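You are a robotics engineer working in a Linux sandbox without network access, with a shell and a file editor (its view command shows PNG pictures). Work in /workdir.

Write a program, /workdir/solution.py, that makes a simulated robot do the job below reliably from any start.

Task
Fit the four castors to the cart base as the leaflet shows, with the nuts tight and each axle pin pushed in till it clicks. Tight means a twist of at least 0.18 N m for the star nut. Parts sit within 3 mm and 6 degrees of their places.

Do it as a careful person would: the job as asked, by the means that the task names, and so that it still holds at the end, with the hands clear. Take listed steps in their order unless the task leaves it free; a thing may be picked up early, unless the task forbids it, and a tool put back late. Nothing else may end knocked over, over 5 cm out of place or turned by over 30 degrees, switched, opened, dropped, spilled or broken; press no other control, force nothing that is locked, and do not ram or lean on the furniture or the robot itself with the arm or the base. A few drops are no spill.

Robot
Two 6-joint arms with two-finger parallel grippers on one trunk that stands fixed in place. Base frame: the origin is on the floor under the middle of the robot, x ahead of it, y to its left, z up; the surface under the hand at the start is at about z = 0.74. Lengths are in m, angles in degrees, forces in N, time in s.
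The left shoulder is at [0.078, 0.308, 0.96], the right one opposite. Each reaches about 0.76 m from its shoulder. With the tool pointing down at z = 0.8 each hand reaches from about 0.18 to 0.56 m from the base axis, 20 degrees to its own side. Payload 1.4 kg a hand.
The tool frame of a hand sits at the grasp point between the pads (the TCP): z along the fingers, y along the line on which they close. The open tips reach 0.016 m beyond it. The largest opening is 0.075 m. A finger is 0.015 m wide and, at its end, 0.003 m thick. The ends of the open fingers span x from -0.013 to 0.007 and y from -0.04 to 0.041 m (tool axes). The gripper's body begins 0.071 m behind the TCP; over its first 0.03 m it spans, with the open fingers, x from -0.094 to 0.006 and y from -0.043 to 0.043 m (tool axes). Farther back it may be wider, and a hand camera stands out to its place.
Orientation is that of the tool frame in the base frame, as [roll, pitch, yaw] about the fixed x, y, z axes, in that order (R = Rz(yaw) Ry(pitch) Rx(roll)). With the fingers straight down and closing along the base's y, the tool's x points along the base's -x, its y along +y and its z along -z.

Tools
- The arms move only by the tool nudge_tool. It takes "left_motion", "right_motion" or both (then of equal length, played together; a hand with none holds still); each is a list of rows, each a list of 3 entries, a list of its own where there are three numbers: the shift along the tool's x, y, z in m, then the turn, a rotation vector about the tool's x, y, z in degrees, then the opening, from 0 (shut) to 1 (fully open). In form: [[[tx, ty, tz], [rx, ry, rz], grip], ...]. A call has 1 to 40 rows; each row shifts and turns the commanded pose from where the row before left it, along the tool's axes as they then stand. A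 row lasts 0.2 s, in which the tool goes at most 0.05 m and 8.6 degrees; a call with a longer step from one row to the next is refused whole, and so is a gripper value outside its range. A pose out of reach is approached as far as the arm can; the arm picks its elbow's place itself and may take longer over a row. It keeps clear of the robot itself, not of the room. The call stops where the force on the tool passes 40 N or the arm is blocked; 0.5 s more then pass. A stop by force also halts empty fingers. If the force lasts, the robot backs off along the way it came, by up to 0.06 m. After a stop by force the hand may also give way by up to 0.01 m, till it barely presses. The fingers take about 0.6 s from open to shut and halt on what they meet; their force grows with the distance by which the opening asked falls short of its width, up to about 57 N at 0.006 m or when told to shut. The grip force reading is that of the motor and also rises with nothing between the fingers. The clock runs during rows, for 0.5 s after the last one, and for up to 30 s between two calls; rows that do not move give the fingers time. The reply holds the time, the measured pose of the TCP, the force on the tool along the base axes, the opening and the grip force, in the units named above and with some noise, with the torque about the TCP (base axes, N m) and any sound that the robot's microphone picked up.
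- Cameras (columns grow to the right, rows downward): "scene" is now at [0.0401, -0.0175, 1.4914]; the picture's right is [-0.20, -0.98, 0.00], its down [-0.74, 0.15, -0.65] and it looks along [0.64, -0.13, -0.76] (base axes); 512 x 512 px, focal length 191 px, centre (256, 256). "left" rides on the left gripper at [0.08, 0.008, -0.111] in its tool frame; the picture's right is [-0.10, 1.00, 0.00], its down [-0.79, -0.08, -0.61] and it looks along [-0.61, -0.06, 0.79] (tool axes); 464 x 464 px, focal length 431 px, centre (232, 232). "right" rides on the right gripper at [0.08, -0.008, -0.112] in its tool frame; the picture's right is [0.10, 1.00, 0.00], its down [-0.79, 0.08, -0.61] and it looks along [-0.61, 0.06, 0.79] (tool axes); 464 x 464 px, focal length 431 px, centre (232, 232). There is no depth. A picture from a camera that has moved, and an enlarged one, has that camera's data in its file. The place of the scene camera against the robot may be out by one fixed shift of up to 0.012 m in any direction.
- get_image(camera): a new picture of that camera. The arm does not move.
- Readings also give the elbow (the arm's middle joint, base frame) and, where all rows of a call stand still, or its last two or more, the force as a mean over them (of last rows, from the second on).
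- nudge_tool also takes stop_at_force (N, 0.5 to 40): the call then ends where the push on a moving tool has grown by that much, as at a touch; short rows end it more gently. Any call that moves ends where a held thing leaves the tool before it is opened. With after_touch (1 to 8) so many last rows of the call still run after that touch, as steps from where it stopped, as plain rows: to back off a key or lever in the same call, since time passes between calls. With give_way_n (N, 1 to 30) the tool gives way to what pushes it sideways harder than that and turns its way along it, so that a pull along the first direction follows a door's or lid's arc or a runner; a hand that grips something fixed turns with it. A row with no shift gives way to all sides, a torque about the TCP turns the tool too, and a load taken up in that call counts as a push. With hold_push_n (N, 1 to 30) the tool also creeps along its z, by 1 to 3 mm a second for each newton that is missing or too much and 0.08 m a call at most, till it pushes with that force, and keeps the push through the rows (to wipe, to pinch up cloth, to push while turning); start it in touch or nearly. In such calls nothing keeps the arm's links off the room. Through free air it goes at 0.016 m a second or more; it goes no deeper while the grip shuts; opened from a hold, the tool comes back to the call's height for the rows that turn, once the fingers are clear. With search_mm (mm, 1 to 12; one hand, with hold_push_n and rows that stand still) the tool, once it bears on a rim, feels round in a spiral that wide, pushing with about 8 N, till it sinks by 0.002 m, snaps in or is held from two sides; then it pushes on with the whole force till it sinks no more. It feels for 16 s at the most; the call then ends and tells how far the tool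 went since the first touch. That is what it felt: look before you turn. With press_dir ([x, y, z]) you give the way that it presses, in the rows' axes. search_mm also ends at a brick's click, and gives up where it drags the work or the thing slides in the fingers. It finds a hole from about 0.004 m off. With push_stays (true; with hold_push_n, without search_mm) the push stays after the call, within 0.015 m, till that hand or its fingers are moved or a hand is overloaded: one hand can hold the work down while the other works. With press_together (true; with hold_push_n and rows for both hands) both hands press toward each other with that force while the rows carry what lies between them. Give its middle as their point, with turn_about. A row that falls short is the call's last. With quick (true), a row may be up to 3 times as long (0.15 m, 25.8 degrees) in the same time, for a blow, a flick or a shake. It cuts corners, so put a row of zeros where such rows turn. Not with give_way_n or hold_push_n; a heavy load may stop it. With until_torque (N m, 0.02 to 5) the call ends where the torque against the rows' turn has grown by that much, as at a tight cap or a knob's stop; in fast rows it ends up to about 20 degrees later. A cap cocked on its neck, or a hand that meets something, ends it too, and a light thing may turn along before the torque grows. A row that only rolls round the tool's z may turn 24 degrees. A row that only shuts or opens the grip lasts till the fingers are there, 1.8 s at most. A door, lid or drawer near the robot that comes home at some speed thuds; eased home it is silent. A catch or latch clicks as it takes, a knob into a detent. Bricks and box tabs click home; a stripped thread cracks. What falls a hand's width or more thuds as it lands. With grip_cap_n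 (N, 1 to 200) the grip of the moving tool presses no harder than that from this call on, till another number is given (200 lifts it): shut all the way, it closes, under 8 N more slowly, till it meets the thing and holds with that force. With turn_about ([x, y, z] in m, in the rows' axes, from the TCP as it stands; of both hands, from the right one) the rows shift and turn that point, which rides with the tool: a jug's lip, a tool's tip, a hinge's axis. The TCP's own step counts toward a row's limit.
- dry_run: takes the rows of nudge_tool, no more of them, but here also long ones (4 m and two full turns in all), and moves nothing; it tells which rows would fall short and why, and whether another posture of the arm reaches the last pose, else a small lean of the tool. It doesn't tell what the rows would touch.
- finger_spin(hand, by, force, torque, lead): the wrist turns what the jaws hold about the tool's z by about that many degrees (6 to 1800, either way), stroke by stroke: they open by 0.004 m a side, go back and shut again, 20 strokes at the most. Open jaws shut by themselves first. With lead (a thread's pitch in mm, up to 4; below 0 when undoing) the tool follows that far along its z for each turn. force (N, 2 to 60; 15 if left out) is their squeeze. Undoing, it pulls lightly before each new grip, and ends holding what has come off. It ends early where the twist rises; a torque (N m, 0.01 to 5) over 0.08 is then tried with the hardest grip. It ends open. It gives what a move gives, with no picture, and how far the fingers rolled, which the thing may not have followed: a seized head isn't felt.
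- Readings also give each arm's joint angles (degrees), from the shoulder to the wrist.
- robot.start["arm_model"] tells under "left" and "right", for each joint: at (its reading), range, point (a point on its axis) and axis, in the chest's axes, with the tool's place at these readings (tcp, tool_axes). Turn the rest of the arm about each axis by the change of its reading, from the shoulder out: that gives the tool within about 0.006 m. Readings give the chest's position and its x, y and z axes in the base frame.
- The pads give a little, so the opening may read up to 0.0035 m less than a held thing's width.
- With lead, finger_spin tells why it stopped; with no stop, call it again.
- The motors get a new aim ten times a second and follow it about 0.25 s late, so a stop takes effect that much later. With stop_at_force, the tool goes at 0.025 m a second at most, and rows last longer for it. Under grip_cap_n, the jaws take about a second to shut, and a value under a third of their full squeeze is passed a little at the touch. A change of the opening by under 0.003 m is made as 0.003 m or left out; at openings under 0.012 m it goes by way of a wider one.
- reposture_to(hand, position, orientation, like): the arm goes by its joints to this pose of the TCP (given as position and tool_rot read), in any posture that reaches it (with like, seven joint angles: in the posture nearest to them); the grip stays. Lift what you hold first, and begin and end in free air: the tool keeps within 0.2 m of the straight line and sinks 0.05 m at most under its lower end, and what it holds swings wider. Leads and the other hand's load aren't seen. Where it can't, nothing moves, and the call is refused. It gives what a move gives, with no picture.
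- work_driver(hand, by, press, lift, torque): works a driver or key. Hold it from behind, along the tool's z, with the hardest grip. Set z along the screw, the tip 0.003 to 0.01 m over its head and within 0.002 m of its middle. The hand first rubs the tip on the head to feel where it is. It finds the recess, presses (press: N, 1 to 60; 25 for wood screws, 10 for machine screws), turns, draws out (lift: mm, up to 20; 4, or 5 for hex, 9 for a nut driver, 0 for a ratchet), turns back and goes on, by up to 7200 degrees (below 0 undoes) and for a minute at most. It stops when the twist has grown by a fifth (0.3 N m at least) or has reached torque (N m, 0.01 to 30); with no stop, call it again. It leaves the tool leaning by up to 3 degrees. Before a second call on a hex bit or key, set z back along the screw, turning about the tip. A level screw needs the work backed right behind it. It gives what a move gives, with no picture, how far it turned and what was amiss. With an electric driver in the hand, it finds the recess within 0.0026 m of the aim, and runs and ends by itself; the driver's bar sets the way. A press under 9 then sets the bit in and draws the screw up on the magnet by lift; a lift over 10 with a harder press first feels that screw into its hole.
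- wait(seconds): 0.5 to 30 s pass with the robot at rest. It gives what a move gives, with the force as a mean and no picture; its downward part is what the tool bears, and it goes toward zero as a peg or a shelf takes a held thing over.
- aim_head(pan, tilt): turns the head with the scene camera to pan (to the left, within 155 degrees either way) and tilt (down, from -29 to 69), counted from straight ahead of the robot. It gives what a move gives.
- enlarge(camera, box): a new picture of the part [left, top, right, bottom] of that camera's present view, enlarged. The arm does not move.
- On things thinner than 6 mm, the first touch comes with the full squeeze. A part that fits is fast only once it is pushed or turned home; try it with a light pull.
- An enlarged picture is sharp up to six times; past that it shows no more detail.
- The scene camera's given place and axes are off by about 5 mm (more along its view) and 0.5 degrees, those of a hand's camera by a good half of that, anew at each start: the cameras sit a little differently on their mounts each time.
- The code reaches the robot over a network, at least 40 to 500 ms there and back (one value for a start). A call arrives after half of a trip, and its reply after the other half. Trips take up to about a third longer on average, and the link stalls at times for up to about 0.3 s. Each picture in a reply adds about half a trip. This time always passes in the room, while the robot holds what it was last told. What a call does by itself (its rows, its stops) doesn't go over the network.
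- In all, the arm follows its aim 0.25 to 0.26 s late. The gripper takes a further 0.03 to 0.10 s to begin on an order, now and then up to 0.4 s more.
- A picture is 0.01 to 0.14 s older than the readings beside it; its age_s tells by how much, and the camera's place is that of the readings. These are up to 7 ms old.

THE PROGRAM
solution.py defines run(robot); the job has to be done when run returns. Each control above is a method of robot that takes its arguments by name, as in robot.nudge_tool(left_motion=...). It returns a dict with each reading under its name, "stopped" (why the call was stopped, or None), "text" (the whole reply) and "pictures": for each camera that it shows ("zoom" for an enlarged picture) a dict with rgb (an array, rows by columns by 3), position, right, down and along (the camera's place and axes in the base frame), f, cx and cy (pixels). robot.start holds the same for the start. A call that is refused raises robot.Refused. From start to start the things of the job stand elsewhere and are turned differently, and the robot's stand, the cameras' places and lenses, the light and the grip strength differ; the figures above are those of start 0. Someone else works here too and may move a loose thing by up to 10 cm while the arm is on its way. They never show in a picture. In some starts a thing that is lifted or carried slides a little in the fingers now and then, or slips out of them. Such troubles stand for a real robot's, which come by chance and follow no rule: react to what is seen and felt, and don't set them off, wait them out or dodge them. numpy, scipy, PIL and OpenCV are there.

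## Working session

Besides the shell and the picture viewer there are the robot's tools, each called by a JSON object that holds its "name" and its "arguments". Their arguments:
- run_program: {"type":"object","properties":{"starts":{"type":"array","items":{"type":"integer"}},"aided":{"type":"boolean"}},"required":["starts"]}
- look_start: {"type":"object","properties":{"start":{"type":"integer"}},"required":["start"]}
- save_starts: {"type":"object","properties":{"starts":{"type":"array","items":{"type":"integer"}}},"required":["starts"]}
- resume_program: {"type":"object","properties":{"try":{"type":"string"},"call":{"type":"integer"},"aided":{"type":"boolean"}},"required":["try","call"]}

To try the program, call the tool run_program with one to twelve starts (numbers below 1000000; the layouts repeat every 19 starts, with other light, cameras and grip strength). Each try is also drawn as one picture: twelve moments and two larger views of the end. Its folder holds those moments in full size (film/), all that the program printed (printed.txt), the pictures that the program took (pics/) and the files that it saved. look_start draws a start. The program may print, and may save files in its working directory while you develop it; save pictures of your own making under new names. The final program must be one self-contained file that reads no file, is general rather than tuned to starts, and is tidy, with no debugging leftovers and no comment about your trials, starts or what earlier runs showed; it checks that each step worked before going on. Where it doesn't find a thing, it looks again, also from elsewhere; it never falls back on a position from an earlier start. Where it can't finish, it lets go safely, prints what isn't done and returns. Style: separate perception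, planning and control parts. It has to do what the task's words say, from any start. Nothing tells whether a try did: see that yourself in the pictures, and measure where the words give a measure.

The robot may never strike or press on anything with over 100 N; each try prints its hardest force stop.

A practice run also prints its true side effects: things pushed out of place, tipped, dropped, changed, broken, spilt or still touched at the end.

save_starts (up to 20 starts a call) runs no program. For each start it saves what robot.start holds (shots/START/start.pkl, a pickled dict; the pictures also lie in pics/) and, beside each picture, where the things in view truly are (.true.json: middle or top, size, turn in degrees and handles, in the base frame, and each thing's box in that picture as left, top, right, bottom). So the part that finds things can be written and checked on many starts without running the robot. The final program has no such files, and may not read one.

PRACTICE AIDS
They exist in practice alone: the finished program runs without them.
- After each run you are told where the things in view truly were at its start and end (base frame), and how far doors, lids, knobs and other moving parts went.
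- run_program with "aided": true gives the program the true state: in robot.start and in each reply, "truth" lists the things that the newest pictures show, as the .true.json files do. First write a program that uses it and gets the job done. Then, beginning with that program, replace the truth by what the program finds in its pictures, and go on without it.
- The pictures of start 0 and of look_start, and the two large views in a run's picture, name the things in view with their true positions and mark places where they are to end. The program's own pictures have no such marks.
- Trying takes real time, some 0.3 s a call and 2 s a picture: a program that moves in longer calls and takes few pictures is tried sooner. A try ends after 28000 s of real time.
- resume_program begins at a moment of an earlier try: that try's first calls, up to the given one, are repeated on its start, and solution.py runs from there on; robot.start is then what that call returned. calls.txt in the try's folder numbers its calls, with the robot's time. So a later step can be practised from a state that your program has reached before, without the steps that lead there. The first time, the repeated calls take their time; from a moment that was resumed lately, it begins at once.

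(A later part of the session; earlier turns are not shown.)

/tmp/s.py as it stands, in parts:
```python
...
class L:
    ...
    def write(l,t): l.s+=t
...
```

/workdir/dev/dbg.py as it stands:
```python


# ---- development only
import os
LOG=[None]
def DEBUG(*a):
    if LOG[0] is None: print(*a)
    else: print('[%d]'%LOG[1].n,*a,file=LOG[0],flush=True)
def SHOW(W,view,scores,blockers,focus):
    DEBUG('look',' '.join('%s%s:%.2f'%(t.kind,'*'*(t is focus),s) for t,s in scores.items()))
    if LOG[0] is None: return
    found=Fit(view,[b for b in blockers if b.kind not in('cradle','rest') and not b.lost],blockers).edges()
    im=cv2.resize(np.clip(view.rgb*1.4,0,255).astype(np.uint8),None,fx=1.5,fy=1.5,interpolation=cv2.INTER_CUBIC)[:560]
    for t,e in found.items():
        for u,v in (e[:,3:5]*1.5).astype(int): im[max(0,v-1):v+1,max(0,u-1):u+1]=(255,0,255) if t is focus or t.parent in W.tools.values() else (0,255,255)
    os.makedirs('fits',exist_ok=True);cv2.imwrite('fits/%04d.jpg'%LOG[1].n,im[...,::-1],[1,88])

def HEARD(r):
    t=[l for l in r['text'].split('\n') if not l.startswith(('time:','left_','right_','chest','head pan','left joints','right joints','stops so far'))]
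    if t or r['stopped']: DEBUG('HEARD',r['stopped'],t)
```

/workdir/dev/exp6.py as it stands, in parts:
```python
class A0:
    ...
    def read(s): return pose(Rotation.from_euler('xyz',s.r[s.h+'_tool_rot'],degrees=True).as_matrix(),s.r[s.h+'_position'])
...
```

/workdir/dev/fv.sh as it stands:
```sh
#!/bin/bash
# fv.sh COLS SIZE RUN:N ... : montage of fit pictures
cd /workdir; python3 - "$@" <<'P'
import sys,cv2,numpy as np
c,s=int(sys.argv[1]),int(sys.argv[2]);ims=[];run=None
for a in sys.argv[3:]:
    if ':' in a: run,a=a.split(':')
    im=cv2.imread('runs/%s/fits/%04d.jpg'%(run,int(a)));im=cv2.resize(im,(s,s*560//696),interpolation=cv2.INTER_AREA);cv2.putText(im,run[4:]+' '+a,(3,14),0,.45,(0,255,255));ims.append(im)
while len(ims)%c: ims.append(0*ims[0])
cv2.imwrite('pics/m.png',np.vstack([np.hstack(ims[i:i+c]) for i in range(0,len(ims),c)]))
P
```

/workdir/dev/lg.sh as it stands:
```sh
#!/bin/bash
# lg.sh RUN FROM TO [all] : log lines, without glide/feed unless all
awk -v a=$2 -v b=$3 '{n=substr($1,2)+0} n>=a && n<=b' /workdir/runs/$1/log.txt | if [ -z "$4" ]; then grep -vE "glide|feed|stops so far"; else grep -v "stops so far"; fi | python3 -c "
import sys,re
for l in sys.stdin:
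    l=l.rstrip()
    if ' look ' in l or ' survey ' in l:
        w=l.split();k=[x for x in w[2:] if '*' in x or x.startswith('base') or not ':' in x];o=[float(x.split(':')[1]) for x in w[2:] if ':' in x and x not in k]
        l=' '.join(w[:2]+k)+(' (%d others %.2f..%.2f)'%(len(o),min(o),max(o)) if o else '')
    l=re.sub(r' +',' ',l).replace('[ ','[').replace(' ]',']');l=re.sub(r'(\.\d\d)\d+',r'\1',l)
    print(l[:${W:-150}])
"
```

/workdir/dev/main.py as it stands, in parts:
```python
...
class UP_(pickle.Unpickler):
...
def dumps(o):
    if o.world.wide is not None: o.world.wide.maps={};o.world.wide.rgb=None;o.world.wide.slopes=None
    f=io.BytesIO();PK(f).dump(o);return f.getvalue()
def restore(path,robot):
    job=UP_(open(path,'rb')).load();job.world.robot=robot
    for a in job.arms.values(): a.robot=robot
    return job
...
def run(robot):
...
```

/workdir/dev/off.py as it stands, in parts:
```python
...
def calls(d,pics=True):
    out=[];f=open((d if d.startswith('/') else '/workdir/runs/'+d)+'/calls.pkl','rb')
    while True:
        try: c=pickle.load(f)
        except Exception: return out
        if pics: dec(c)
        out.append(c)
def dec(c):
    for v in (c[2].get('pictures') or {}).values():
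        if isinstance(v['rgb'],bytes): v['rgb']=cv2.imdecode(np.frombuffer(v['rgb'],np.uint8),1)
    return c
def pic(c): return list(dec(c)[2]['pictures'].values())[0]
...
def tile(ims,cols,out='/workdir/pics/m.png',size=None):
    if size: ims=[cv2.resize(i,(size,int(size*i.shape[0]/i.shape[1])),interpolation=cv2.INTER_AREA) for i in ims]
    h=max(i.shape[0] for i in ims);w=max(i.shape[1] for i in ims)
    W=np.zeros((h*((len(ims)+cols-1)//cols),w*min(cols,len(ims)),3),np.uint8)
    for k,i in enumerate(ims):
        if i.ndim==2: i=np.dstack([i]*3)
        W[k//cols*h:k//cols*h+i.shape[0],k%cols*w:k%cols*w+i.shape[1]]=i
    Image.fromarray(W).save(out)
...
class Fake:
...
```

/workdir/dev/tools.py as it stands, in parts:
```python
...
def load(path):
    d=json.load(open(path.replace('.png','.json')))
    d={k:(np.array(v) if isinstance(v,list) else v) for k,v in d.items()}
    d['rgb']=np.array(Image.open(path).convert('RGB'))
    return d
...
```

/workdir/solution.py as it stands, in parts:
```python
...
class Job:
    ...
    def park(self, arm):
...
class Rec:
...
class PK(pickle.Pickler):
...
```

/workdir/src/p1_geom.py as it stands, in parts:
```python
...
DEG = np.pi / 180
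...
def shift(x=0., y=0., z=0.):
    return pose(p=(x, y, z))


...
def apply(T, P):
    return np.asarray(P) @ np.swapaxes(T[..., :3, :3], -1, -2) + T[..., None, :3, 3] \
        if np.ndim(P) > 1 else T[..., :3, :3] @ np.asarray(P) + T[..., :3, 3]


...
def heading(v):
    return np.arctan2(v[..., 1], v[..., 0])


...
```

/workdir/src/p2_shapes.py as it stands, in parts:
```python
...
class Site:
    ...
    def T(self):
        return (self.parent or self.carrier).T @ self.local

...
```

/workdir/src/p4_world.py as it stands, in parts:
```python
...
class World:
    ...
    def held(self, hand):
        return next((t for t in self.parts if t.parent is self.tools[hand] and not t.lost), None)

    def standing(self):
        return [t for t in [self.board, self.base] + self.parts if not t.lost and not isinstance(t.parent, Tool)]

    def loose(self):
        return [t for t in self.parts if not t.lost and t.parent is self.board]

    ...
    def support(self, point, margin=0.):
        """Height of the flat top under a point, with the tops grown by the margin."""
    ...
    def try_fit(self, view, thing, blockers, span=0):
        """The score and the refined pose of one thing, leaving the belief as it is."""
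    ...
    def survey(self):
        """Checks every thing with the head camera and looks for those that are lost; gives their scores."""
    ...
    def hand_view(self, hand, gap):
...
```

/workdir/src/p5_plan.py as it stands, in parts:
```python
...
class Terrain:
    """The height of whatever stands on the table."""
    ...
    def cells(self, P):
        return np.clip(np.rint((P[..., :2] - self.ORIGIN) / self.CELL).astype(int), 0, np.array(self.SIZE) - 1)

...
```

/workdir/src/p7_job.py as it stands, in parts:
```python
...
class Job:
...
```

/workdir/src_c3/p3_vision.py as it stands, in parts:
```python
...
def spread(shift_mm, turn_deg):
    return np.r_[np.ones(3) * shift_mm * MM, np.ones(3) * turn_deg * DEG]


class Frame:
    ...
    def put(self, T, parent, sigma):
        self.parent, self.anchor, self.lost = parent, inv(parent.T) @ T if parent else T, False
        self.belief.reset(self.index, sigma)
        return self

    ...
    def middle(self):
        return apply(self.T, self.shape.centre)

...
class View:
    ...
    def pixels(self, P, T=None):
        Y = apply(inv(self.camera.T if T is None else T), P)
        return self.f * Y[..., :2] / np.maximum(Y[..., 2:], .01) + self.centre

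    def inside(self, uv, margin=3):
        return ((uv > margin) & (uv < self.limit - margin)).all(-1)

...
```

```bash
cd /workdir && cat >> dev/off.py <<'E'
def state(run,n):
    src=open('/workdir/dev/main.py').read().split('def run(')[0];exec(src,globals())
    return restore('/workdir/runs/%s/state_%04d.pkl'%(run,n),None)
def topview(W,box,sc=2,out=None):
    t=Terrain(W);(i,j),(k,m)=t.cells(np.array([box[:2],box[2:]]));h=np.clip((t.heights[i:k,j:m]-.735)/.05,0,1)[::-1,::-1]
    return cv2.resize(cv2.applyColorMap((h*255).astype(np.uint8),cv2.COLORMAP_VIRIDIS)[...,::-1],None,fx=sc,fy=sc,interpolation=cv2.INTER_NEAREST)
E
cat > /tmp/a.py <<'E'
exec(open('/workdir/dev/off.py').read())
ims=[]
for run,n,z in(('018_start2',986,991),('018_start14',951,956)):
    J=state(run,n);W=J.world;print([ (p.kind,p.middle*1e3,np.arccos(p.T[2,2])/DEG,heading(p.T[:3,2])/DEG) for p in W.loose() if p.kind=='nut'],W.board.T[:3,3])
    C=calls(run,False)
    for k in range(z-3,z+1): print(C[k][0],C[k][1])
    ims.append(pic(C[z])['rgb'])
tile(ims,2,size=450)
E
python3 /tmp/a.py
```

```text
[('nut', array([ 768.86, -227.04,  744.43]), np.float64(0.05010843424919167), np.float64(-90.61434493075974))] [0.53 0.08 0.75]
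enlarge {'camera': 'scene', 'box': [96, 214, 188, 306]}
enlarge {'camera': 'scene', 'box': [155, 209, 257, 311]}
enlarge {'camera': 'scene', 'box': [219, 208, 323, 312]}
enlarge {'camera': 'scene', 'box': [286, 211, 384, 309]}
[('nut', array([346.08,  35.59, 783.5 ]), np.float64(90.96233417306686), np.float64(-90.06586590795106))] [ 0.51 -0.04  0.75]
enlarge {'camera': 'scene', 'box': [85, 201, 205, 321]}
enlarge {'camera': 'scene', 'box': [160, 195, 292, 327]}
enlarge {'camera': 'scene', 'box': [242, 196, 372, 326]}
enlarge {'camera': 'scene', 'box': [330, 202, 448, 320]}
```

View /workdir/pics/m.png

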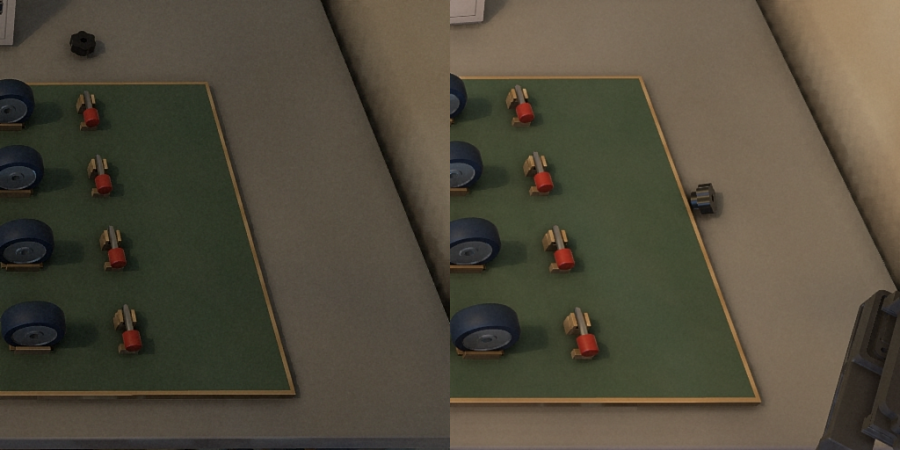

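```bash
cd /workdir && cat > /tmp/a.py <<'E'
import json,glob,numpy as np,pickle
for s in range(19):
    T={}
    for f in glob.glob('shots/%d/pics/*.true.json'%s)+glob.glob('shots/%d/*.true.json'%s):
        d=json.load(open(f));d=d if isinstance(d,list) else d.get('things',d)
        for t in d: T[(t['name'],tuple(np.round(t['centre'],3)))]=t
    st=pickle.load(open('shots/%d/start.pkl'%s,'rb'));root=np.array(st['arm_model']['right']['point'][0])[:2]+np.array(st['chest position'][:2])
    b=[t['centre'] for (n,c),t in T.items() if n=='cart base']
    print(s,np.round(b[0][:2],2) if b else '',' '.join('(%.2f %.2f r%.2f t%d)'%(c[0],c[1],np.linalg.norm(c[:2]-root),t['tilt']) for (n,c),t in T.items() if n=='star nut'))
print(root,st['arm_model']['right']['point'][1])
E
python3 /tmp/a.py; grep -n -E "adopt nut|survey.*lost \['" runs/018_start2/log.txt | head
```

```text
0 [ 0.55 -0.08] 
1 [ 0.55 -0.11] (0.38 -0.43 r0.34 t0) (0.52 -0.46 r0.48 t0)
2 [0.55 0.08] (0.43 -0.36 r0.38 t0) (0.52 -0.40 r0.47 t0) (0.36 -0.38 r0.32 t10)
3 [ 0.54 -0.08] (0.56 -0.46 r0.52 t0) (0.35 -0.31 r0.29 t0)
4 [ 0.55 -0.03] (0.35 -0.51 r0.36 t0) (0.36 -0.44 r0.34 t0)
5 [ 0.55 -0.03] (0.43 -0.45 r0.40 t0) (0.43 -0.51 r0.43 t0) (0.52 -0.38 r0.47 t0)
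6 [ 0.55 -0.08] (0.38 -0.43 r0.35 t0) (0.46 -0.42 r0.41 t0)
7 [0.55 0.02] (0.39 -0.46 r0.36 t0) (0.34 -0.43 r0.31 t0)
8 [ 0.55 -0.03] (0.45 -0.51 r0.44 t0) (0.42 -0.43 r0.38 t0)
9 [ 0.55 -0.03] (0.42 -0.40 r0.37 t0) (0.40 -0.48 r0.38 t11)
10 [0.55 0.07] (0.48 -0.38 r0.42 t10) (0.52 -0.29 r0.46 t0)
11 [ 0.55 -0.03] (0.51 -0.47 r0.48 t0) (0.41 -0.48 r0.40 t0)
12 [ 0.54 -0.05] (0.42 -0.43 r0.38 t0) (0.33 -0.46 r0.31 t53)
13 [ 0.55 -0.03] (0.33 -0.46 r0.31 t62)
14 [ 0.55 -0.03] (0.41 -0.50 r0.41 t0) (0.54 -0.48 r0.51 t53)
15 [ 0.55 -0.03] (0.40 -0.38 r0.35 t0) (0.48 -0.38 r0.43 t0)
16 [0.55 0.02] (0.41 -0.32 r0.35 t0) (0.35 -0.45 r0.33 t0)
17 [ 0.55 -0.03] (0.36 -0.45 r0.33 t0) (0.34 -0.30 r0.28 t0)
18 [0.54 0.02] (0.51 -0.40 r0.46 t0) (0.33 -0.32 r0.27 t53)
[ 0.0601 -0.3   ] [0.0766, -0.3112, 0.0]
7:[10] adopt nut 4 0 [0.76 0.72 0.72 0.65 0.3  0.29 0.28 0.26 0.25 0.25]
909:[885] adopt nut 1 0 [0.51 0.44 0.44 0.43 0.23 0.   0.  ]
```

```bash
cd /workdir && cat > /tmp/a.py <<'E'
exec(open('/workdir/dev/off.py').read())
for run in ('018_start2','018_start14','018_start1','018_start7','018_start16'):
    last=None
    for f in sorted(glob.glob('runs/%s/state*'%run)):
        n=int(f[-8:-4]);W=state(run,n).world
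        s=' '.join('(%.2f %.2f t%.0f)'%(*p.middle[:2],np.arccos(p.T[2,2])/DEG) for p in W.parts if p.kind=='nut' and p.parent is W.board)
        if n<100 and last is None or s!=last and run[-2:]in('t2','14'): print(run,n,s)
        last=s
E
python3 /tmp/a.py; W=130 dev/lg.sh 018_start2 877 905 | head -30; ls runs/018_start2 runs/018_start2/film | grep -v state | tr '\n' ' '
```

```text
018_start2 47 (0.76 -0.23 t0) (0.54 -0.39 t0) (0.45 -0.35 t1) (0.38 -0.37 t8)
018_start2 98 (0.76 -0.23 t0) (0.54 -0.39 t0) (0.46 -0.36 t1) (0.39 -0.37 t10)
018_start2 368 (0.76 -0.23 t0) (0.54 -0.39 t0) (0.46 -0.36 t1) (0.39 -0.38 t9)
018_start2 506 (0.76 -0.23 t0) (0.54 -0.39 t0) (0.46 -0.36 t1) (0.39 -0.38 t10)
018_start2 620 (0.76 -0.24 t0) (0.54 -0.39 t0) (0.46 -0.36 t1) (0.39 -0.38 t11)
018_start2 760 (0.77 -0.23 t0) (0.55 -0.39 t0) (0.46 -0.36 t1)
018_start2 877 (0.77 -0.23 t0) (0.55 -0.39 t0)
018_start2 986 (0.77 -0.23 t0)
018_start14 82 (0.63 -0.38 t0) (0.42 -0.51 t0) (0.50 -0.43 t0) (0.54 -0.49 t5)
018_start14 146 (0.63 -0.37 t0) (0.42 -0.50 t0) (0.50 -0.42 t0) (0.54 -0.48 t5)
018_start14 288 (0.63 -0.37 t0) (0.41 -0.50 t0) (0.50 -0.42 t0) (0.41 0.23 t61)
018_start14 393 (0.62 -0.38 t0) (0.41 -0.51 t0) (0.49 -0.43 t0) (0.41 0.22 t61)
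018_start14 433 (0.62 -0.38 t0) (0.40 -0.51 t0) (0.49 -0.43 t0) (0.41 0.22 t61)
018_start14 537 (0.62 -0.38 t0) (0.40 -0.51 t0) (0.49 -0.43 t0) (0.34 0.04 t91)
018_start14 709 (0.62 -0.38 t0) (0.49 -0.43 t0) (0.35 0.04 t91)
018_start14 832 (0.62 -0.38 t0) (0.35 0.04 t91)
018_start14 951 (0.35 0.04 t91)
018_start14 984 (0.35 0.04 t90)
018_start1 48 (0.50 -0.55 t0) (0.63 -0.43 t0) (0.52 -0.46 t0) (0.38 -0.44 t0)
018_start7 47 (0.38 -0.46 t0) (0.65 -0.34 t0) (0.52 -0.40 t0) (0.33 -0.44 t0)
018_start16 47 (0.65 -0.33 t0) (0.34 -0.45 t0) (0.41 -0.32 t0) (0.50 -0.43 t55)
[877] look base:0.85 nut*:0.62 (3 others 0.36..0.82)
[877] nut height 0.2 seen [0.04 -0.35 0.52]
[877] ===== nut (-1, -1) [0.34 0.03]
[877] route nut (-1, -1) start 0.0 total 0.0 right grip 2 0 0 [0.34 0.03]
[880] look nut*:0.52 (2 others 0.53..0.66)
[880] hover change [-0.2 0.13 0.01 0.01 -0. 0.]
[885] adopt nut 1 0 [0.51 0.44 0.44 0.43 0.23 0. 0.]
[885] look nut*:0.51 (1 others 0.44..0.44)
[889] gripped nut gap 26.8
[891] look nut*:0.73 (1 others 0.40..0.40)
[891] held nut 0.73 gap 26.8 vs grip [0.44 0. 0.24 -0.23 -0.34 0.]
[891] route nut (-1, -1) start 0.0 total 0.0 right grip 0 0 0 [0.34 0.03]
[893] look base*:0.62 (7 others 0.41..0.85)
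[898] look nut*:0.64 base:0.69 (5 others 0.39..0.85)
[902] look nut*:0.63 base:0.67 (5 others 0.28..0.85)
[902] gate nut [0.5 0.38 13.9] 0.2
runs/018_start2: calls.pkl calls.txt film film.png fits log.txt pics printed.txt solution.py  runs/018_start2/film: 00_0s.png 01_70s.png 02_154s.png 03_237s.png 04_363s.png 05_684s.png 06_846s.png 07_1163s.png 08_1438s.png 09_1769s.png 10_2411s.png 11_2576s.png 
```

```bash
cd /workdir && cat > /tmp/a.py <<'E'
exec(open('/workdir/dev/off.py').read())
for d in sorted(glob.glob('runs/00[78]_*')):
    C=calls(d[5:],False);T={}
    for c in C[:12]:
        for t in c[2].get('truth',[]) or []: T[(t['name'],tuple(np.round(t['centre'],2)))]=t
    b=[t['centre'][1] for (n,c),t in T.items() if n=='cart base']
    print(d[14:],int(d[14:])%19,'yc %.2f'%b[0] if b else '',' '.join('(%.3f %.3f r%.3f t%d)'%(*t['centre'][:2],np.linalg.norm(np.array(t['centre'][:2])-(.06,-.3)),t['tilt']) for (n,c),t in sorted(T.items()) if n=='star nut'))
print([t for (n,c),t in T.items() if n in('axle pin','castor fork')][0])
E
python3 /tmp/a.py
```

```text
Traceback (most recent call last):
  File "/tmp/a.py", line 3, in <module>
    C=calls(d[5:],False);T={}
  File "<string>", line 8, in calls
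FileNotFoundError: [Errno 2] No such file or directory: '/workdir/runs/007_start0/calls.pkl'
```

```bash
cd /workdir && sed -i 's#runs/00\[78\]_\*#runs/00[78]_*/calls.pkl#; s#C=calls(d\[5:\],False)#d=d[:-10];C=calls(d[5:],False)#' /tmp/a.py && python3 /tmp/a.py
```

```text
0 0 yc -0.08 (0.465 -0.471 r0.440 t0) (0.539 -0.462 r0.506 t0)
1 1 yc -0.11 (0.375 -0.432 r0.342 t0) (0.518 -0.456 r0.484 t0)
12 12 yc -0.05 (0.328 -0.460 r0.312 t53) (0.421 -0.429 r0.383 t0)
13 13 yc -0.03 (0.331 -0.458 r0.314 t62) (0.404 -0.456 r0.378 t0)
14 14 yc -0.03 (0.411 -0.504 r0.406 t0) (0.537 -0.483 r0.511 t53)
16 16 yc 0.02 (0.347 -0.454 r0.326 t0) (0.410 -0.323 r0.351 t0)
18 18 yc 0.02 (0.331 -0.317 r0.272 t53) (0.510 -0.404 r0.462 t0)
2 2 yc 0.08 (0.365 -0.380 r0.315 t10) (0.434 -0.364 r0.379 t0) (0.520 -0.401 r0.471 t0)
29 10 yc 0.07 (0.388 -0.363 r0.334 t0) (0.476 -0.381 r0.424 t10) (0.521 -0.288 r0.461 t0)
42 4 yc -0.03 (0.349 -0.508 r0.356 t0) (0.365 -0.440 r0.336 t0)
7 7 yc 0.02 (0.338 -0.434 r0.309 t0) (0.388 -0.459 r0.365 t0)
9 9 yc -0.03 (0.400 -0.479 r0.384 t11) (0.416 -0.395 r0.368 t0)
{'name': 'castor fork', 'centre': [0.392, 0.21, 0.771], 'size': [0.104, 0.044, 0.036], 'yaw': -90.0, 'tilt': 90, 'foot_top_z': [0.749, 0.793]}
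```

```bash
cd /workdir && cat > /tmp/a.py <<'E'
exec(open('/workdir/dev/off.py').read())
exec(open('/workdir/dev/main.py').read().split('def run(')[0])
LOG[:]=[open('/dev/null','w'),type('N',(),dict(n=0))]
os.makedirs('surv',exist_ok=True)
for d in sys.argv[1:]:
    C=calls('008_start'+d,False);F=Fake(C);F.queue=[C[4]];F.aim_head=lambda **k:0
    J=Job(F);W=J.world;W.survey();yc=[t['centre'][1] for t in C[0][2]['truth'] if t['name']=='cart base'][0]
    W.board.anchor=shift(*(np.array([.545,yc,.749])-W.base.T[:3,3]))@W.board.anchor
    print(d,'yc %.3f'%yc,' '.join('(%.3f %.3f r%.3f t%.0f)'%(*p.middle[:2],np.linalg.norm(p.middle[:2]-(.06,-.3)),np.arccos(p.T[2,2])/DEG) for p in sorted(W.parts,key=lambda p:p.T[0,3]) if p.kind=='nut'),'pads',' '.join('(%.2f %.2f)'%tuple(p.middle[:2]) for p in sorted(W.parts,key=lambda p:p.T[0,3])  if p.kind=='pad'),flush=True)
    W.robot=None
    for a in J.arms.values(): a.robot=None
    open('surv/%s.pkl'%d,'wb').write(dumps(J))
E
(python3 /tmp/a.py 0 1 12 13 14 16 & python3 /tmp/a.py 18 2 29 42 7 9; wait)
```

```text
0 yc -0.080 (0.462 -0.472 r0.437 t0) (0.536 -0.463 r0.503 t0) (0.553 -0.549 r0.553 t0) (0.701 -0.330 r0.642 t41) pads (0.37 0.29) (0.48 0.30) (0.56 0.30) (0.64 0.30)
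18 yc 0.019 (0.329 -0.319 r0.270 t53) (0.410 -0.358 r0.355 t0) (0.510 -0.407 r0.463 t0) (0.743 -0.288 r0.683 t0) pads (0.36 0.41) (0.47 0.40) (0.56 0.40) (0.67 0.42)
1 yc -0.107 (0.366 -0.433 r0.333 t0) (0.482 -0.548 r0.489 t0) (0.509 -0.458 r0.476 t0) (0.619 -0.426 r0.573 t0) pads (0.37 0.28) (0.47 0.30) (0.55 0.30) (0.63 0.30)
2 yc 0.081 (0.357 -0.383 r0.308 t9) (0.425 -0.365 r0.371 t2) (0.512 -0.403 r0.464 t0) (0.738 -0.247 r0.680 t0) pads (0.38 0.45) (0.46 0.45) (0.55 0.45) (0.65 0.41)
12 yc -0.050 (0.329 -0.461 r0.314 t52) (0.424 -0.431 r0.387 t0) (0.464 -0.384 r0.413 t0) (0.687 -0.418 r0.638 t2) pads (0.36 0.36) (0.48 0.35) (0.56 0.35) (0.64 0.35)
29 yc 0.070 (0.386 -0.363 r0.332 t2) (0.476 -0.383 r0.424 t8) (0.520 -0.289 r0.460 t0) (0.702 -0.327 r0.642 t10) pads (0.39 0.45) (0.48 0.45) (0.56 0.45) (0.69 0.44)
13 yc -0.030 (0.330 -0.460 r0.314 t62) (0.402 -0.457 r0.376 t0) (0.435 -0.273 r0.376 t0) (0.735 -0.362 r0.678 t0) pads (0.40 0.36) (0.48 0.35) (0.56 0.35) (0.68 0.37)
42 yc -0.030 (0.347 -0.509 r0.355 t0) (0.364 -0.441 r0.335 t0) (0.464 -0.483 r0.443 t9) (0.743 -0.305 r0.683 t0) pads (0.37 0.35) (0.48 0.35) (0.56 0.35) (0.67 0.35)
14 yc -0.030 (0.410 -0.508 r0.407 t0) (0.494 -0.427 r0.452 t0) (0.535 -0.486 r0.510 t54) (0.625 -0.380 r0.571 t0) pads (0.39 0.35) (0.48 0.35) (0.56 0.35) (0.66 0.32)
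7 yc 0.024 (0.336 -0.437 r0.308 t0) (0.387 -0.462 r0.365 t0) (0.530 -0.396 r0.480 t0) (0.660 -0.341 r0.602 t0) pads (0.39 0.40) (0.48 0.40) (0.56 0.40) (0.64 0.40)
16 yc 0.020 (0.343 -0.455 r0.322 t0) (0.407 -0.323 r0.348 t0) (0.498 -0.435 r0.458 t55) (0.647 -0.333 r0.588 t0) pads (0.39 0.40) (0.48 0.40) (0.56 0.40) (0.67 0.41)
9 yc -0.030 (0.346 -0.478 r0.337 t10) (0.396 -0.479 r0.381 t10) (0.411 -0.393 r0.363 t0) (0.698 -0.381 r0.643 t52) pads (0.37 0.33) (0.48 0.35) (0.56 0.35) (0.68 0.34)
```

```bash
cd /workdir && cp -r src src018 && cat > dev/replay.py <<'E'
"""replay.py RUN [LAST]: repeats a run offline with its own code; dumps the job before each look/survey"""
import sys,os,pickle,cv2,time,cProfile,pstats,numpy as np
run_=sys.argv[1];last=int(sys.argv[2]) if len(sys.argv)>2 else 10**9
d='/workdir/runs/'+run_;os.makedirs(d+'/re',exist_ok=True);os.chdir(d+'/re')
exec(compile(open(d+'/solution.py').read(),'sol','exec'))
class Done(BaseException): pass
class R:
    Refused=Exception
    def __init__(s): s.f=open(d+'/calls.pkl','rb');s.n=-1;s.start=s.next('start')
    def next(s,name):
        try: c=pickle.load(s.f)
        except Exception: raise Done()
        s.n+=1
        if c[0]!=name or s.n>last: print('end at',s.n,c[0],name);raise Done()
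        for v in (c[2].get('pictures') or {}).values(): v['rgb']=cv2.imdecode(np.frombuffer(v['rgb'],np.uint8),1)
        return c[2]
    def __getattr__(s,name): return lambda **k: s.next(name)
Rec._put=lambda *a:None
SHOW=lambda *a:None
def dump(job,tag):
    r=job.world.robot;job.world.robot=None
    for a in job.arms.values(): a.robot=None
    f=io.BytesIO();w=job.world.wide
    if w is not None: w.maps={};w.rgb=None;w.slopes=None
    PK(f).dump((job,tag));open('pre_%04d.pkl'%(r.n+1),'wb').write(f.getvalue());job.world.robot=r
    for a in job.arms.values(): a.robot=r
look0=Job.look
def look(s,arm,sought=None):
    dump(s,(arm,sought));return look0(s,arm,sought)
Job.look=look
sv0=Job.survey
def sv(s):
    for a in s.arms.values(): s.park(a)
    dump(s,None);return sv0(s)
Job.survey=sv
p=cProfile.Profile();t=time.process_time()
try: p.runcall(run,R())
except Done: pass
print('cpu %.0f'%(time.process_time()-t));pstats.Stats(p,stream=open('prof.txt','w')).sort_stats('cumtime').print_stats(60)
E
export OMP_NUM_THREADS=1 OPENBLAS_NUM_THREADS=1
(for r in 14 1 0; do python3 dev/replay.py 018_start$r 1400; done > /tmp/re1.txt 2>&1 &) ; (for r in 2 16; do python3 dev/replay.py 018_start$r 1500; done > /tmp/re2.txt 2>&1;  python3 dev/replay.py 018_start7 700 >> /tmp/re2.txt 2>&1 &) & sleep 1; W=140 dev/lg.sh 018_start2 506 545 | head -40
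```

```text
[506] look base:0.87 (7 others 0.47..0.82)
[506] placed fork 0.66 [0.32 0.46 0.47] 0.2
[506] ===== fork (-1, 1) [0.34 0.2]
[506] route fork (-1, 1) start 3.6 total 3.8 left grip 3 10 0 [0.34 0.2]
[508] look fork*:0.57 (1 others 0.41..0.41)
[508] hover change [1.81 -0.07 0.04 -0.01 0. -0.31]
[513] look fork*:0.59 (1 others 0.60..0.60)
[517] gripped fork gap 2.3
[519] TROUBLE the fingers did not close on the fork
[519] route fork (-1, 1) start 4.3 total 5.2 left grip 5 15 0 [0.34 0.2]
[521] adopt fork 1 0 [0.53 0.32 0.53 0.28 0.15 0.08 0.04]
[521] look fork*:0.54 (1 others 0.63..0.63)
[521] hover change [21.65 3.29 0.23 0.02 -0.23 7.73]
[521] route fork (-1, 1) start 4.4 total 4.6 left grip 3 10 0 [0.34 0.2]
[523] look fork*:0.56 (1 others 0.73..0.73)
[523] hover change [0.28 0.39 -0.03 -0.08 0.08 1.12]
[528] look fork*:0.59 (1 others 0.75..0.75)
[532] gripped fork gap 0.0
[534] TROUBLE the fingers did not close on the fork
[534] route fork (-1, 1) start 4.7 total 5.0 left grip 3 10 0 [0.34 0.2]
[537] adopt fork 1 0 [0.51 0.46 0.35 0.26 0.24 0.21 0.1]
[537] look fork*:0.51 (1 others 0.61..0.61)
[537] hover change [12.51 7.61 0.24 -0.03 0.26 6.7]
[537] route fork (-1, 1) start 6.6 total 8.1 left grip 9 30 0 [0.34 0.2]
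[539] look fork*:0.57 (2 others 0.46..0.50)
[539] hover change [2.77 -0.97 0.07 -0.12 -0.13 -0.02]
[544] look fork*:0.62 (2 others 0.51..0.59)
```

```bash
cd /workdir && W=140 dev/lg.sh 018_start2 509 517 a | grep glide; dev/fv.sh 3 400 018_start2:508 513 521 523 528 537
```

```text
[510] glide 21.7 left 22.4 [-0.22 -0.96 -0.09 -0.21 0.03 0.03]
[511] glide 17.3 left 18.2 [-1.44 -0.58 -0.53 -0.19 0.32 0.07]
[512] glide 13.0 left 13.0 [-0.51 0.13 -0.18 0.11 0.12 -0.38]
[514] glide 8.7 left 9.9 [3.65 -0.35 1.34 0.22 -0.53 -0.24]
[515] glide 4.3 left 5.0 [1.81 0.33 0.67 0.14 -0.24 0.01]
[516] glide 0.0 left 4.7 [1.81 0.23 0.67 0.15 -0.14 -0.01]
```

View /workdir/pics/m.png

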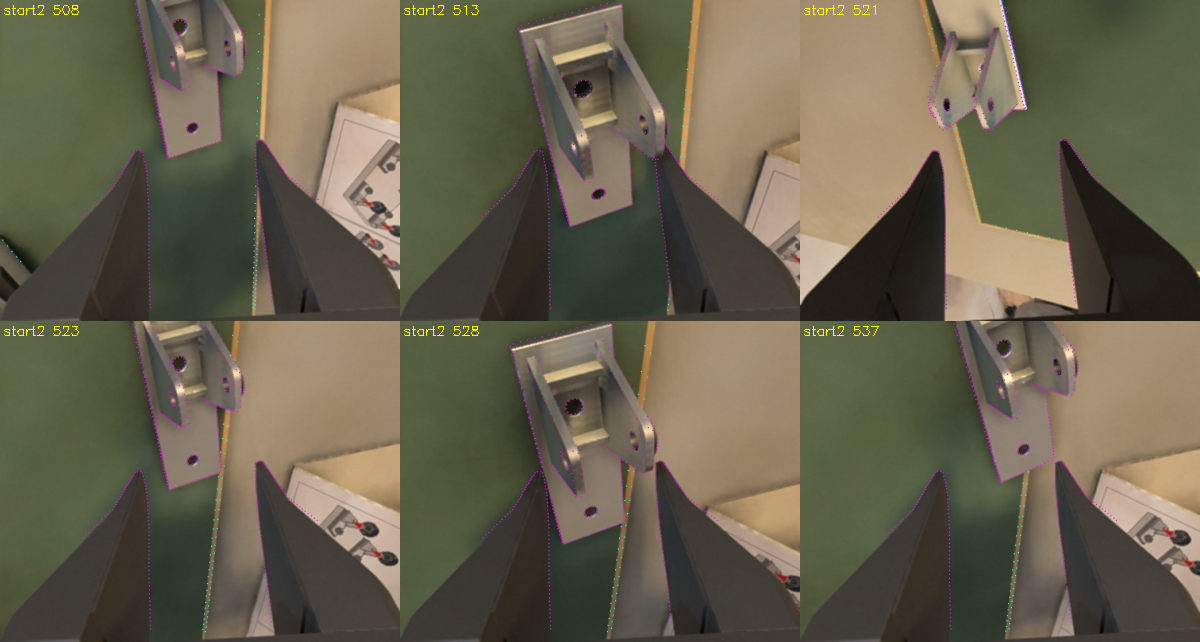

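```bash
cd /workdir && W=150 dev/lg.sh 018_start2 700 735 | head -34; cat > /tmp/a.py <<'E'
exec(open('/workdir/dev/off.py').read())
C=calls('018_start2',False)
for k in range(719,726):
    n,kw,r,_=C[k];print(k,n,{a:(len(b) if isinstance(b,list) else b) for a,b in kw.items()},r.get('left_position'),r.get('left_tool_rot'),r.get('left_ft_force'),r.get('left_finger_gap'),r.get('stopped'))
print(np.array([np.r_[np.array(a)*1e3,b,c] for a,b,c in C[723][1]['left_motion'][:6]]))
E
python3 /tmp/a.py
```

```text
[705] stroke 7 gap 23.9 [0.32 0.81 -2.17 0.19 -0.01 0.1]
[706] end True turned 139 twist 0.08 u6 0.54 [0.4 0.05 -2.22 0.1 -0.39 0.]
[709] look nut*:0.69 (5 others 0.46..0.87)
[709] nut height 3.5 seen [-0.12 -0.2 3.18]
[712] stroke 8 gap 26.6 [0.07 0.44 0.72 0.32 -0. 0.07]
[713] end True turned 140 twist 0.08 u6 0.18 [1.15 1.34 0.78 0.8 -0.32 -0.]
[716] stroke 9 gap 27.1 [-0.73 -0.18 -0.01 0.04 0.12 -0.16]
[717] end True turned 139 twist 0.02 u6 0.46 [0.36 1.21 0.07 0.88 -0.32 -0.]
[720] stroke 10 gap 23.9 [-0.62 -0.28 -0.24 0.1 0.19 -0.14]
[721] end True turned 140 twist 0.01 u6 0.26 [0.54 1.72 -0.16 0.89 -0.22 -0.]
[724] look base:0.85 nut*:0.59 (4 others 0.46..0.75)
[724] nut height 2.2 seen [-0.09 0.11 2.41]
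[728] stroke 11 gap 26.7 [-1.08 -0.14 -1.88 0.18 0.52 -0.79]
[729] end True turned 140 twist 0.06 u6 0.61 [-0.1 0.88 -2.11 0.63 0.03 0.]
[732] stroke 12 gap 26.8 [-0.96 -0.35 -0.09 0.32 0.53 -0.87]
[733] end True turned 140 twist 0.04 u6 0.62 [-0.19 0.38 -0.53 0.43 0.03 0.]
719 nudge_tool {'left_motion': 19} [0.4814, 0.0253, 0.812] [178.0, 12.7, -131.5] [1.7, -1.0, 0.4] 0.042 None
720 nudge_tool {'left_motion': 3} [0.4809, 0.0244, 0.8119] [177.8, 12.6, -131.3] [-1.0, 1.1, 0.2] 0.0239 None
721 nudge_tool {'left_motion': 19, 'until_torque': 0.3} [0.4851, 0.0303, 0.8112] [-177.6, 14.8, 90.2] [0.0, 0.3, 1.1] 0.0238 None
722 nudge_tool {'left_motion': 3} [0.4854, 0.0299, 0.8111] [-177.7, 14.9, 90.1] [0.1, 0.0, 0.0] 0.0428 None
723 nudge_tool {'left_motion': 19} [0.4848, 0.0285, 0.8047] [-177.3, 14.5, 104.9] [0.1, 0.0, -0.4] 0.0428 stopped in row 4 (left hand): the force on the tool passed its limit at 40 N (the readings are from after the stop); the commanded pose is now the measured one
724 get_image {'camera': 'left'} None None None None None
725 nudge_tool {'left_motion': 14} [0.4688, 0.0247, 0.8163] [177.7, 7.6, -155.4] [0.3, 0.2, 0.0] 0.0428 None
[[ 0.27 -0.29  0.04 -1.91  0.11 -7.12  0.57]
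 [ 0.05 -0.34  0.08 -1.9   0.02 -7.13  0.57]
 [-0.02 -0.3   0.09 -1.91 -0.   -7.13  0.57]
 [ 0.2  -0.33  0.02 -1.91  0.08 -7.12  0.57]
 [-0.02 -0.33  0.06 -1.91 -0.   -7.13  0.57]
 [ 0.06 -0.32  0.03 -1.91  0.03 -7.13  0.57]]
```

```bash
cd /workdir && sleep 240; cat /tmp/re1.txt /tmp/re2.txt; ls runs/018_start14/re | tail -2; ls runs/018_start2/re | tail -2
```

```text
Traceback (most recent call last):
  File "sol", line 2075, in run
  File "sol", line 1978, in persist
Trouble: there is no place to put the pin down

pad:++++ fork:++++ nut:+++- wheel:++++ pin:---- ['nut@1015 no nut can be got at', 'pin@1496 there is no place to put the pin down'] 1496 calls 368 s
cpu 361
state_1141.pkl
state_1184.pkl
state_1163.pkl
state_1221.pkl
```

```bash
cd /workdir && grep -E "sol:" runs/018_start2/re/prof.txt | awk '{print $1,$4,$6}' | sed 's/sol:[0-9]*//' | head -32 | tr '\n' ';'; cat /tmp/re1.txt | tail -3; cat >> dev/off.py <<'E'
_CALLS={}
def pre(run,n):
    """job, arm, sought just before call n (a look), with the robot set to give that picture"""
    if 'UP_' not in globals(): exec(open('/workdir/dev/main.py').read().split('def run(')[0],globals())
    job,tag=UP_(open('/workdir/runs/%s/re/pre_%04d.pkl'%(run,n),'rb')).load()
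    if run not in _CALLS: _CALLS.clear();_CALLS[run]=calls(run,False)
    C=_CALLS[run];it=iter(C[n:])
    def give(**k):
        c=next(it);r=dict(c[2]);r['pictures']={a:dict(b) for a,b in r['pictures'].items()};return dec((0,0,r))[2]
    job.world.robot=type('R',(),dict(get_image=staticmethod(give),enlarge=staticmethod(give)))
    return (job,*(tag or (None,None)))
def quiet(): LOG[:]=[open('/dev/null','w'),type('N',(),dict(n=0))];globals()['SHOW']=lambda *a:None
def looks(run): return sorted(int(f[-8:-4]) for f in glob.glob('/workdir/runs/%s/re/pre_*'%run))
E
cat > /tmp/a.py <<'E'
exec(open('/workdir/dev/off.py').read());quiet()
for run,lo in(('018_start2',1221),('018_start14',1184)):
  for n in looks(run):
    if n<lo or n>lo+200: continue
    J,arm,s=pre(run,n);W=J.world
    if arm is None: continue
    views=[];hv=W.hand_view
    W.hand_view=lambda *a:(views.append(hv(*a)),views[-1])[1]
    p=s if s is not None and s.kind=='pin' else W.held(arm.hand)
    if p is None: continue
    sc=J.look(arm,s);v=views[0]
    if p.lost: continue
    T=p.T;ray=p.middle-v.camera.T[:3,3];d=np.linalg.norm(ray);ray/=d
    p.put(T,v.camera,spread(10,1));s2,U=W.try_fit(v,p,W.fingers[arm.hand]+[t for t in W.standing() if t is not p])
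    print(run[4:],n,'held' if s is not p else 'lying z%.0f'%((T[2,3]-W.support(p.middle))*1e3),'%.2f %.2f d %.0f  free depth %+.1f tilt %.0f'%(sc.get(p,0),s2,d*1e3,(apply(U,p.shape.centre)-apply(T,p.shape.centre))@ray*1e3,np.arcsin(T[2,0])/DEG))
E
python3 /tmp/a.py
```

```text
1 367.725 (run);18 355.492 (persist);59 324.062 (advance);25 193.625 (deliver);656 163.665 (confirm);225 158.638 (look);225 158.633 (look);2213 148.502 (refine);10551 130.285 (edges);128 125.635 (route);196794 115.872 (support);12 114.719 (stopovers);51703 114.321 (edges);6532616/2689623 101.818 (T);30 101.260 (fetch);6533094 93.200 (local);6534718 89.371 (moved);13 75.176 (survey);13 75.166 (survey);18 73.461 (enter);9022599 54.929 (pose);23 42.914 (take);26 42.400 (check);1513 37.624 (try_fit);27580 37.097 (slide);49 34.566 (close_in);2 31.429 (bring_base);536 30.934 (jump);6534718 29.732 (exp_rot);2448870 27.547 (response);12 27.119 (adopt);405205 27.103 (hides);
pad:++++ fork:++++ nut:+++- wheel:+++- pin:---- ['nut@980 no nut can be got at', 'wheel@1180 no wheel can be got at', 'pin@1278 there is no place to put the pin down'] 1278 calls 397 s
cpu 391
start2 1223 lying z14 0.71 0.72 d 210  free depth +1.2 tilt -0
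start2 1228 lying z14 0.70 0.70 d 171  free depth +1.4 tilt -0
start2 1234 held 0.56 0.58 d 165  free depth +0.1 tilt 2
start2 1236 held 0.70 0.71 d 164  free depth -0.5 tilt -0
start2 1248 lying z4 0.68 0.69 d 192  free depth +1.1 tilt 2
start2 1250 lying z14 0.72 0.73 d 202  free depth +1.3 tilt 0
start2 1255 lying z14 0.63 0.64 d 172  free depth +1.5 tilt 0
start2 1261 held 0.67 0.71 d 163  free depth +2.1 tilt 3
start2 1263 held 0.76 0.80 d 164  free depth +1.9 tilt -0
start2 1276 lying z5 0.70 0.70 d 191  free depth +0.3 tilt 1
start2 1278 lying z6 0.61 0.62 d 187  free depth +0.1 tilt 1
start2 1283 lying z6 0.60 0.59 d 150  free depth +1.5 tilt 1
start2 1289 held 0.54 0.53 d 143  free depth +1.1 tilt -1
start2 1291 held 0.59 0.58 d 144  free depth +0.7 tilt -0
start2 1296 held 0.66 0.65 d 144  free depth +0.1 tilt 1
start2 1300 held 0.66 0.65 d 144  free depth +0.3 tilt -0
start2 1320 held 0.42 0.48 d 137  free depth +1.6 tilt 31
start2 1333 held 0.22 0.23 d 138  free depth +0.5 tilt 44
start2 1335 held 0.00 0.00 d 138  free depth -0.0 tilt 15
start2 1343 held 0.28 0.26 d 131  free depth +5.9 tilt 75
start2 1344 held 0.66 0.67 d 140  free depth +0.1 tilt 25
start2 1346 held 0.61 0.61 d 140  free depth -0.1 tilt 1
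start2 1351 held 0.42 0.39 d 136  free depth +0.2 tilt 19
start2 1355 held 0.00 0.00 d 136  free depth -0.0 tilt 1
start2 1373 held 0.00 0.00 d 136  free depth +0.0 tilt 1
start2 1392 held 0.00 0.00 d 136  free depth +0.0 tilt 0
start2 1394 held 0.00 0.00 d 136  free depth -0.0 tilt 0
start2 1399 held 0.00 0.00 d 136  free depth -0.0 tilt 0
start2 1403 held 0.00 0.00 d 136  free depth -0.0 tilt -0
start2 1421 held 0.00 0.00 d 136  free depth +0.0 tilt 0
start14 1186 lying z15 0.72 0.73 d 208  free depth +0.4 tilt -0
start14 1191 lying z15 0.59 0.64 d 169  free depth +3.2 tilt -0
start14 1197 held 0.59 0.58 d 160  free depth +1.4 tilt 1
start14 1199 held 0.57 0.59 d 160  free depth +1.7 tilt -1
start14 1211 lying z7 0.62 0.61 d 187  free depth -0.5 tilt 1
start14 1213 lying z7 0.70 0.71 d 181  free depth +2.2 tilt 1
start14 1218 lying z7 0.67 0.68 d 146  free depth +1.0 tilt 1
start14 1224 held 0.72 0.73 d 139  free depth +0.8 tilt 3
start14 1226 held 0.66 0.67 d 140  free depth +0.9 tilt -1
start14 1231 held 0.69 0.71 d 140  free depth +0.6 tilt 1
start14 1235 held 0.73 0.72 d 140  free depth +0.5 tilt 0
start14 1254 held 0.51 0.53 d 133  free depth -0.1 tilt 28
start14 1269 held 0.32 0.30 d 132  free depth -1.5 tilt 38
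start14 1271 held 0.00 0.00 d 132  free depth -0.0 tilt 8
start14 1273 held 0.00 0.00 d 138  free depth -0.0 tilt 47
start14 1274 held 0.00 0.00 d 138  free depth -0.0 tilt 47
start14 1275 held 0.00 0.00 d 138  free depth -0.0 tilt 47
start14 1276 held 0.00 0.00 d 138  free depth -0.0 tilt 47
start14 1277 held 0.00 0.00 d 138  free depth -0.0 tilt 47
start14 1278 held 0.00 0.00 d 138  free depth -0.0 tilt 47
```

```bash
cd /workdir && cat > /tmp/a.py <<'E'
exec(open('/workdir/dev/off.py').read());quiet()
data=[]
for run in('018_start1','018_start14','018_start2','018_start16'):
  for n in looks(run):
    J,arm,s=pre(run,n);W=J.world
    if arm is None: continue
    p=s if s is not None and s.kind=='nut' else W.held(arm.hand)
    if p is None or p.kind!='nut' or p.lost: continue
    v=W.hand_view(arm.hand,arm.gap);u=v.pixels(p.middle)
    if not v.inside(u,30): continue
    st='held' if p is not s else 'loose' if p.parent is W.board else 'stud'
    data.append((run,n,st,u,v.rgb))
print(len(data),[sum(d[2]==k for d in data) for k in('held','loose','stud')])
pickle.dump([d[:3] for d in data],open('/tmp/nutcases.pkl','wb'))
ims=[]
for run,n,st,(a,b),rgb in [d for d in data if d[2]=='loose'][::1][:24]+[d for d in data if d[2]=='held'][::6][:8]:
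    im=cv2.getRectSubPix(np.clip(rgb*1.3,0,255).astype(np.uint8),(130,130),(float(a),float(b)));cv2.putText(im,'%s %d'%(run[9:],n),(1,10),0,.35,(255,255,0));ims.append(im)
tile(ims,8)
E
python3 /tmp/a.py; cat /tmp/re1.txt /tmp/re2.txt | grep cpu
```

```text
82 [30, 11, 41]
cpu 391
cpu 361
```

View /workdir/pics/m.png

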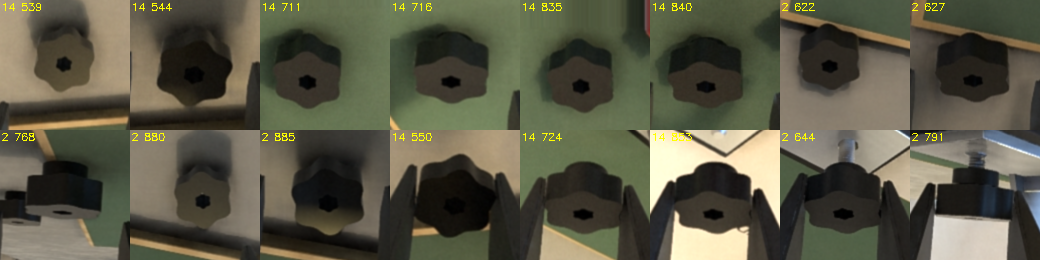

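```bash
cd /workdir; ps aux | grep replay | grep -v grep | awk '{print $10,$13,$14}'; ls runs/018_start1/re | grep pre | tail -1; ls runs/018_start16/re | grep pre| tail -1; tail -2 /tmp/re1.txt /tmp/re2.txt | cut -c1-150
```

```text
3:12 018_start16 1500
2:42 018_start1 1400
pre_0567.pkl
pre_0439.pkltail: option used in invalid context -- 2
```

```bash
cd /workdir && W=140 dev/lg.sh 018_start1 1052 1067 a | head -16; cat > /tmp/a.py <<'E'
exec(open('/workdir/dev/off.py').read())
C=calls('018_start1',False)
for k in range(1060,1067):
    n,kw,r,_=C[k];print(k,n,{a:(len(b) if isinstance(b,list) else b) for a,b in kw.items()},r.get('right_position'),r.get('right_tool_rot'),r.get('right_ft_force'),r.get('right_finger_gap'),r.get('stopped'))
E
python3 /tmp/a.py; dev/fv.sh 3 400 018_start1:1059 1065 018_start14:1155 2>&1 | tail -1; W=120 dev/lg.sh 018_start14 1141 1165 | head -14
```

```text
[1052] survey base:0.71 lost [] (21 others 0.44..0.87)
[1052] ===== pin (1, -1) [0.51 -0.24]
[1052] route pin (1, -1) start 0.1 total 6.6 right grip 3 10 10 [0.43 -0.12]
[1054] look base:0.64 pin*:0.70 (8 others 0.14..0.74)
[1054] hover change [-0.45 0.74 -0.13 -0.05 -0.03 3.19]
[1056] glide 21.7 left 23.1 [1.52 -0.41 0.03 0.03 0.08 0.11]
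[1057] glide 17.3 left 18.3 [0.78 0.19 -0.01 0.03 0.08 0.21]
[1058] glide 13.0 left 13.5 [0.72 0.1 -0.01 0.02 -0.02 0.11]
[1059] look pin*:0.68 (3 others 0.24..0.75)
[1060] glide 8.7 left 7.9 [0.4 0.53 -0.03 0.24 0.09 -0.16]
[1061] glide 4.3 left 4.9 [-0.08 -0.27 0.02 -0.05 0.11 -0.02]
[1062] glide 0.0 left 0.1 [-0.23 0.23 -0.02 -0.06 0.02 0.08]
[1063] gripped pin gap 15.8
[1065] look pin*:0.63 (2 others 0.27..0.48)
[1065] held pin 0.63 gap 15.8 vs grip [0.04 0.41 -1.26 0.55 -0.06 3.11]
[1065] TROUBLE there is no place to put the pin down
1060 nudge_tool {'right_motion': 1} [0.3822, -0.385, 0.7789] [-178.7, 11.8, 177.0] [-0.2, -0.5, 0.5] 0.0297 None
1061 nudge_tool {'right_motion': 1} [0.3817, -0.386, 0.7759] [-178.4, 11.8, 177.2] [1.0, -0.2, -0.1] 0.0297 None
1062 nudge_tool {'right_motion': 1} [0.3815, -0.3858, 0.7711] [-178.4, 11.9, 177.3] [0.4, -0.3, 0.8] 0.0297 None
1063 nudge_tool {'right_motion': 5} [0.3814, -0.3844, 0.7707] [-178.5, 11.9, 177.2] [0.2, -0.5, 1.5] 0.0158 None
1064 nudge_tool {'right_motion': 3} [0.3807, -0.3836, 0.7727] [-178.8, 11.6, 177.2] [3.7, -1.9, -22.9] 0.0158 None
1065 get_image {'camera': 'right'} None None None None None
1066 get_image {'camera': 'right'} None None None None None

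[1141] look base:0.80 (10 others 0.56..0.84)
[1141] placed wheel 0.61 [-0.17 0.24 -0.79] 0.2
[1141] ===== wheel (-1, 1) [0.34 0.11]
[1141] route wheel (-1, 1) start 0.3 total 0.8 right grip 4 25 0 [0.34 0.11]
[1144] look wheel*:0.71 (2 others 0.47..0.68)
[1144] hover change [0.08 -0.3 -0.03 0. -0.01 0.19]
[1149] look wheel*:0.55
[1153] gripped wheel gap 52.0
[1154] HEARD stopped in row 3 (right hand): the held thing left the tool; the commanded pose is now the measured one ['s
[1154] TROUBLE the wheel did not come up
[1155] TROUBLE the wheel slipped out
[1160] adopt wheel 1 0 [0.67 0.67 0.45 0.29 0.24 0.21 0.2]
[1160] survey base:0.82 lost [] (21 others 0.53..0.87)
[1164] survey base:0.82 lost [] (21 others 0.54..0.87)
```

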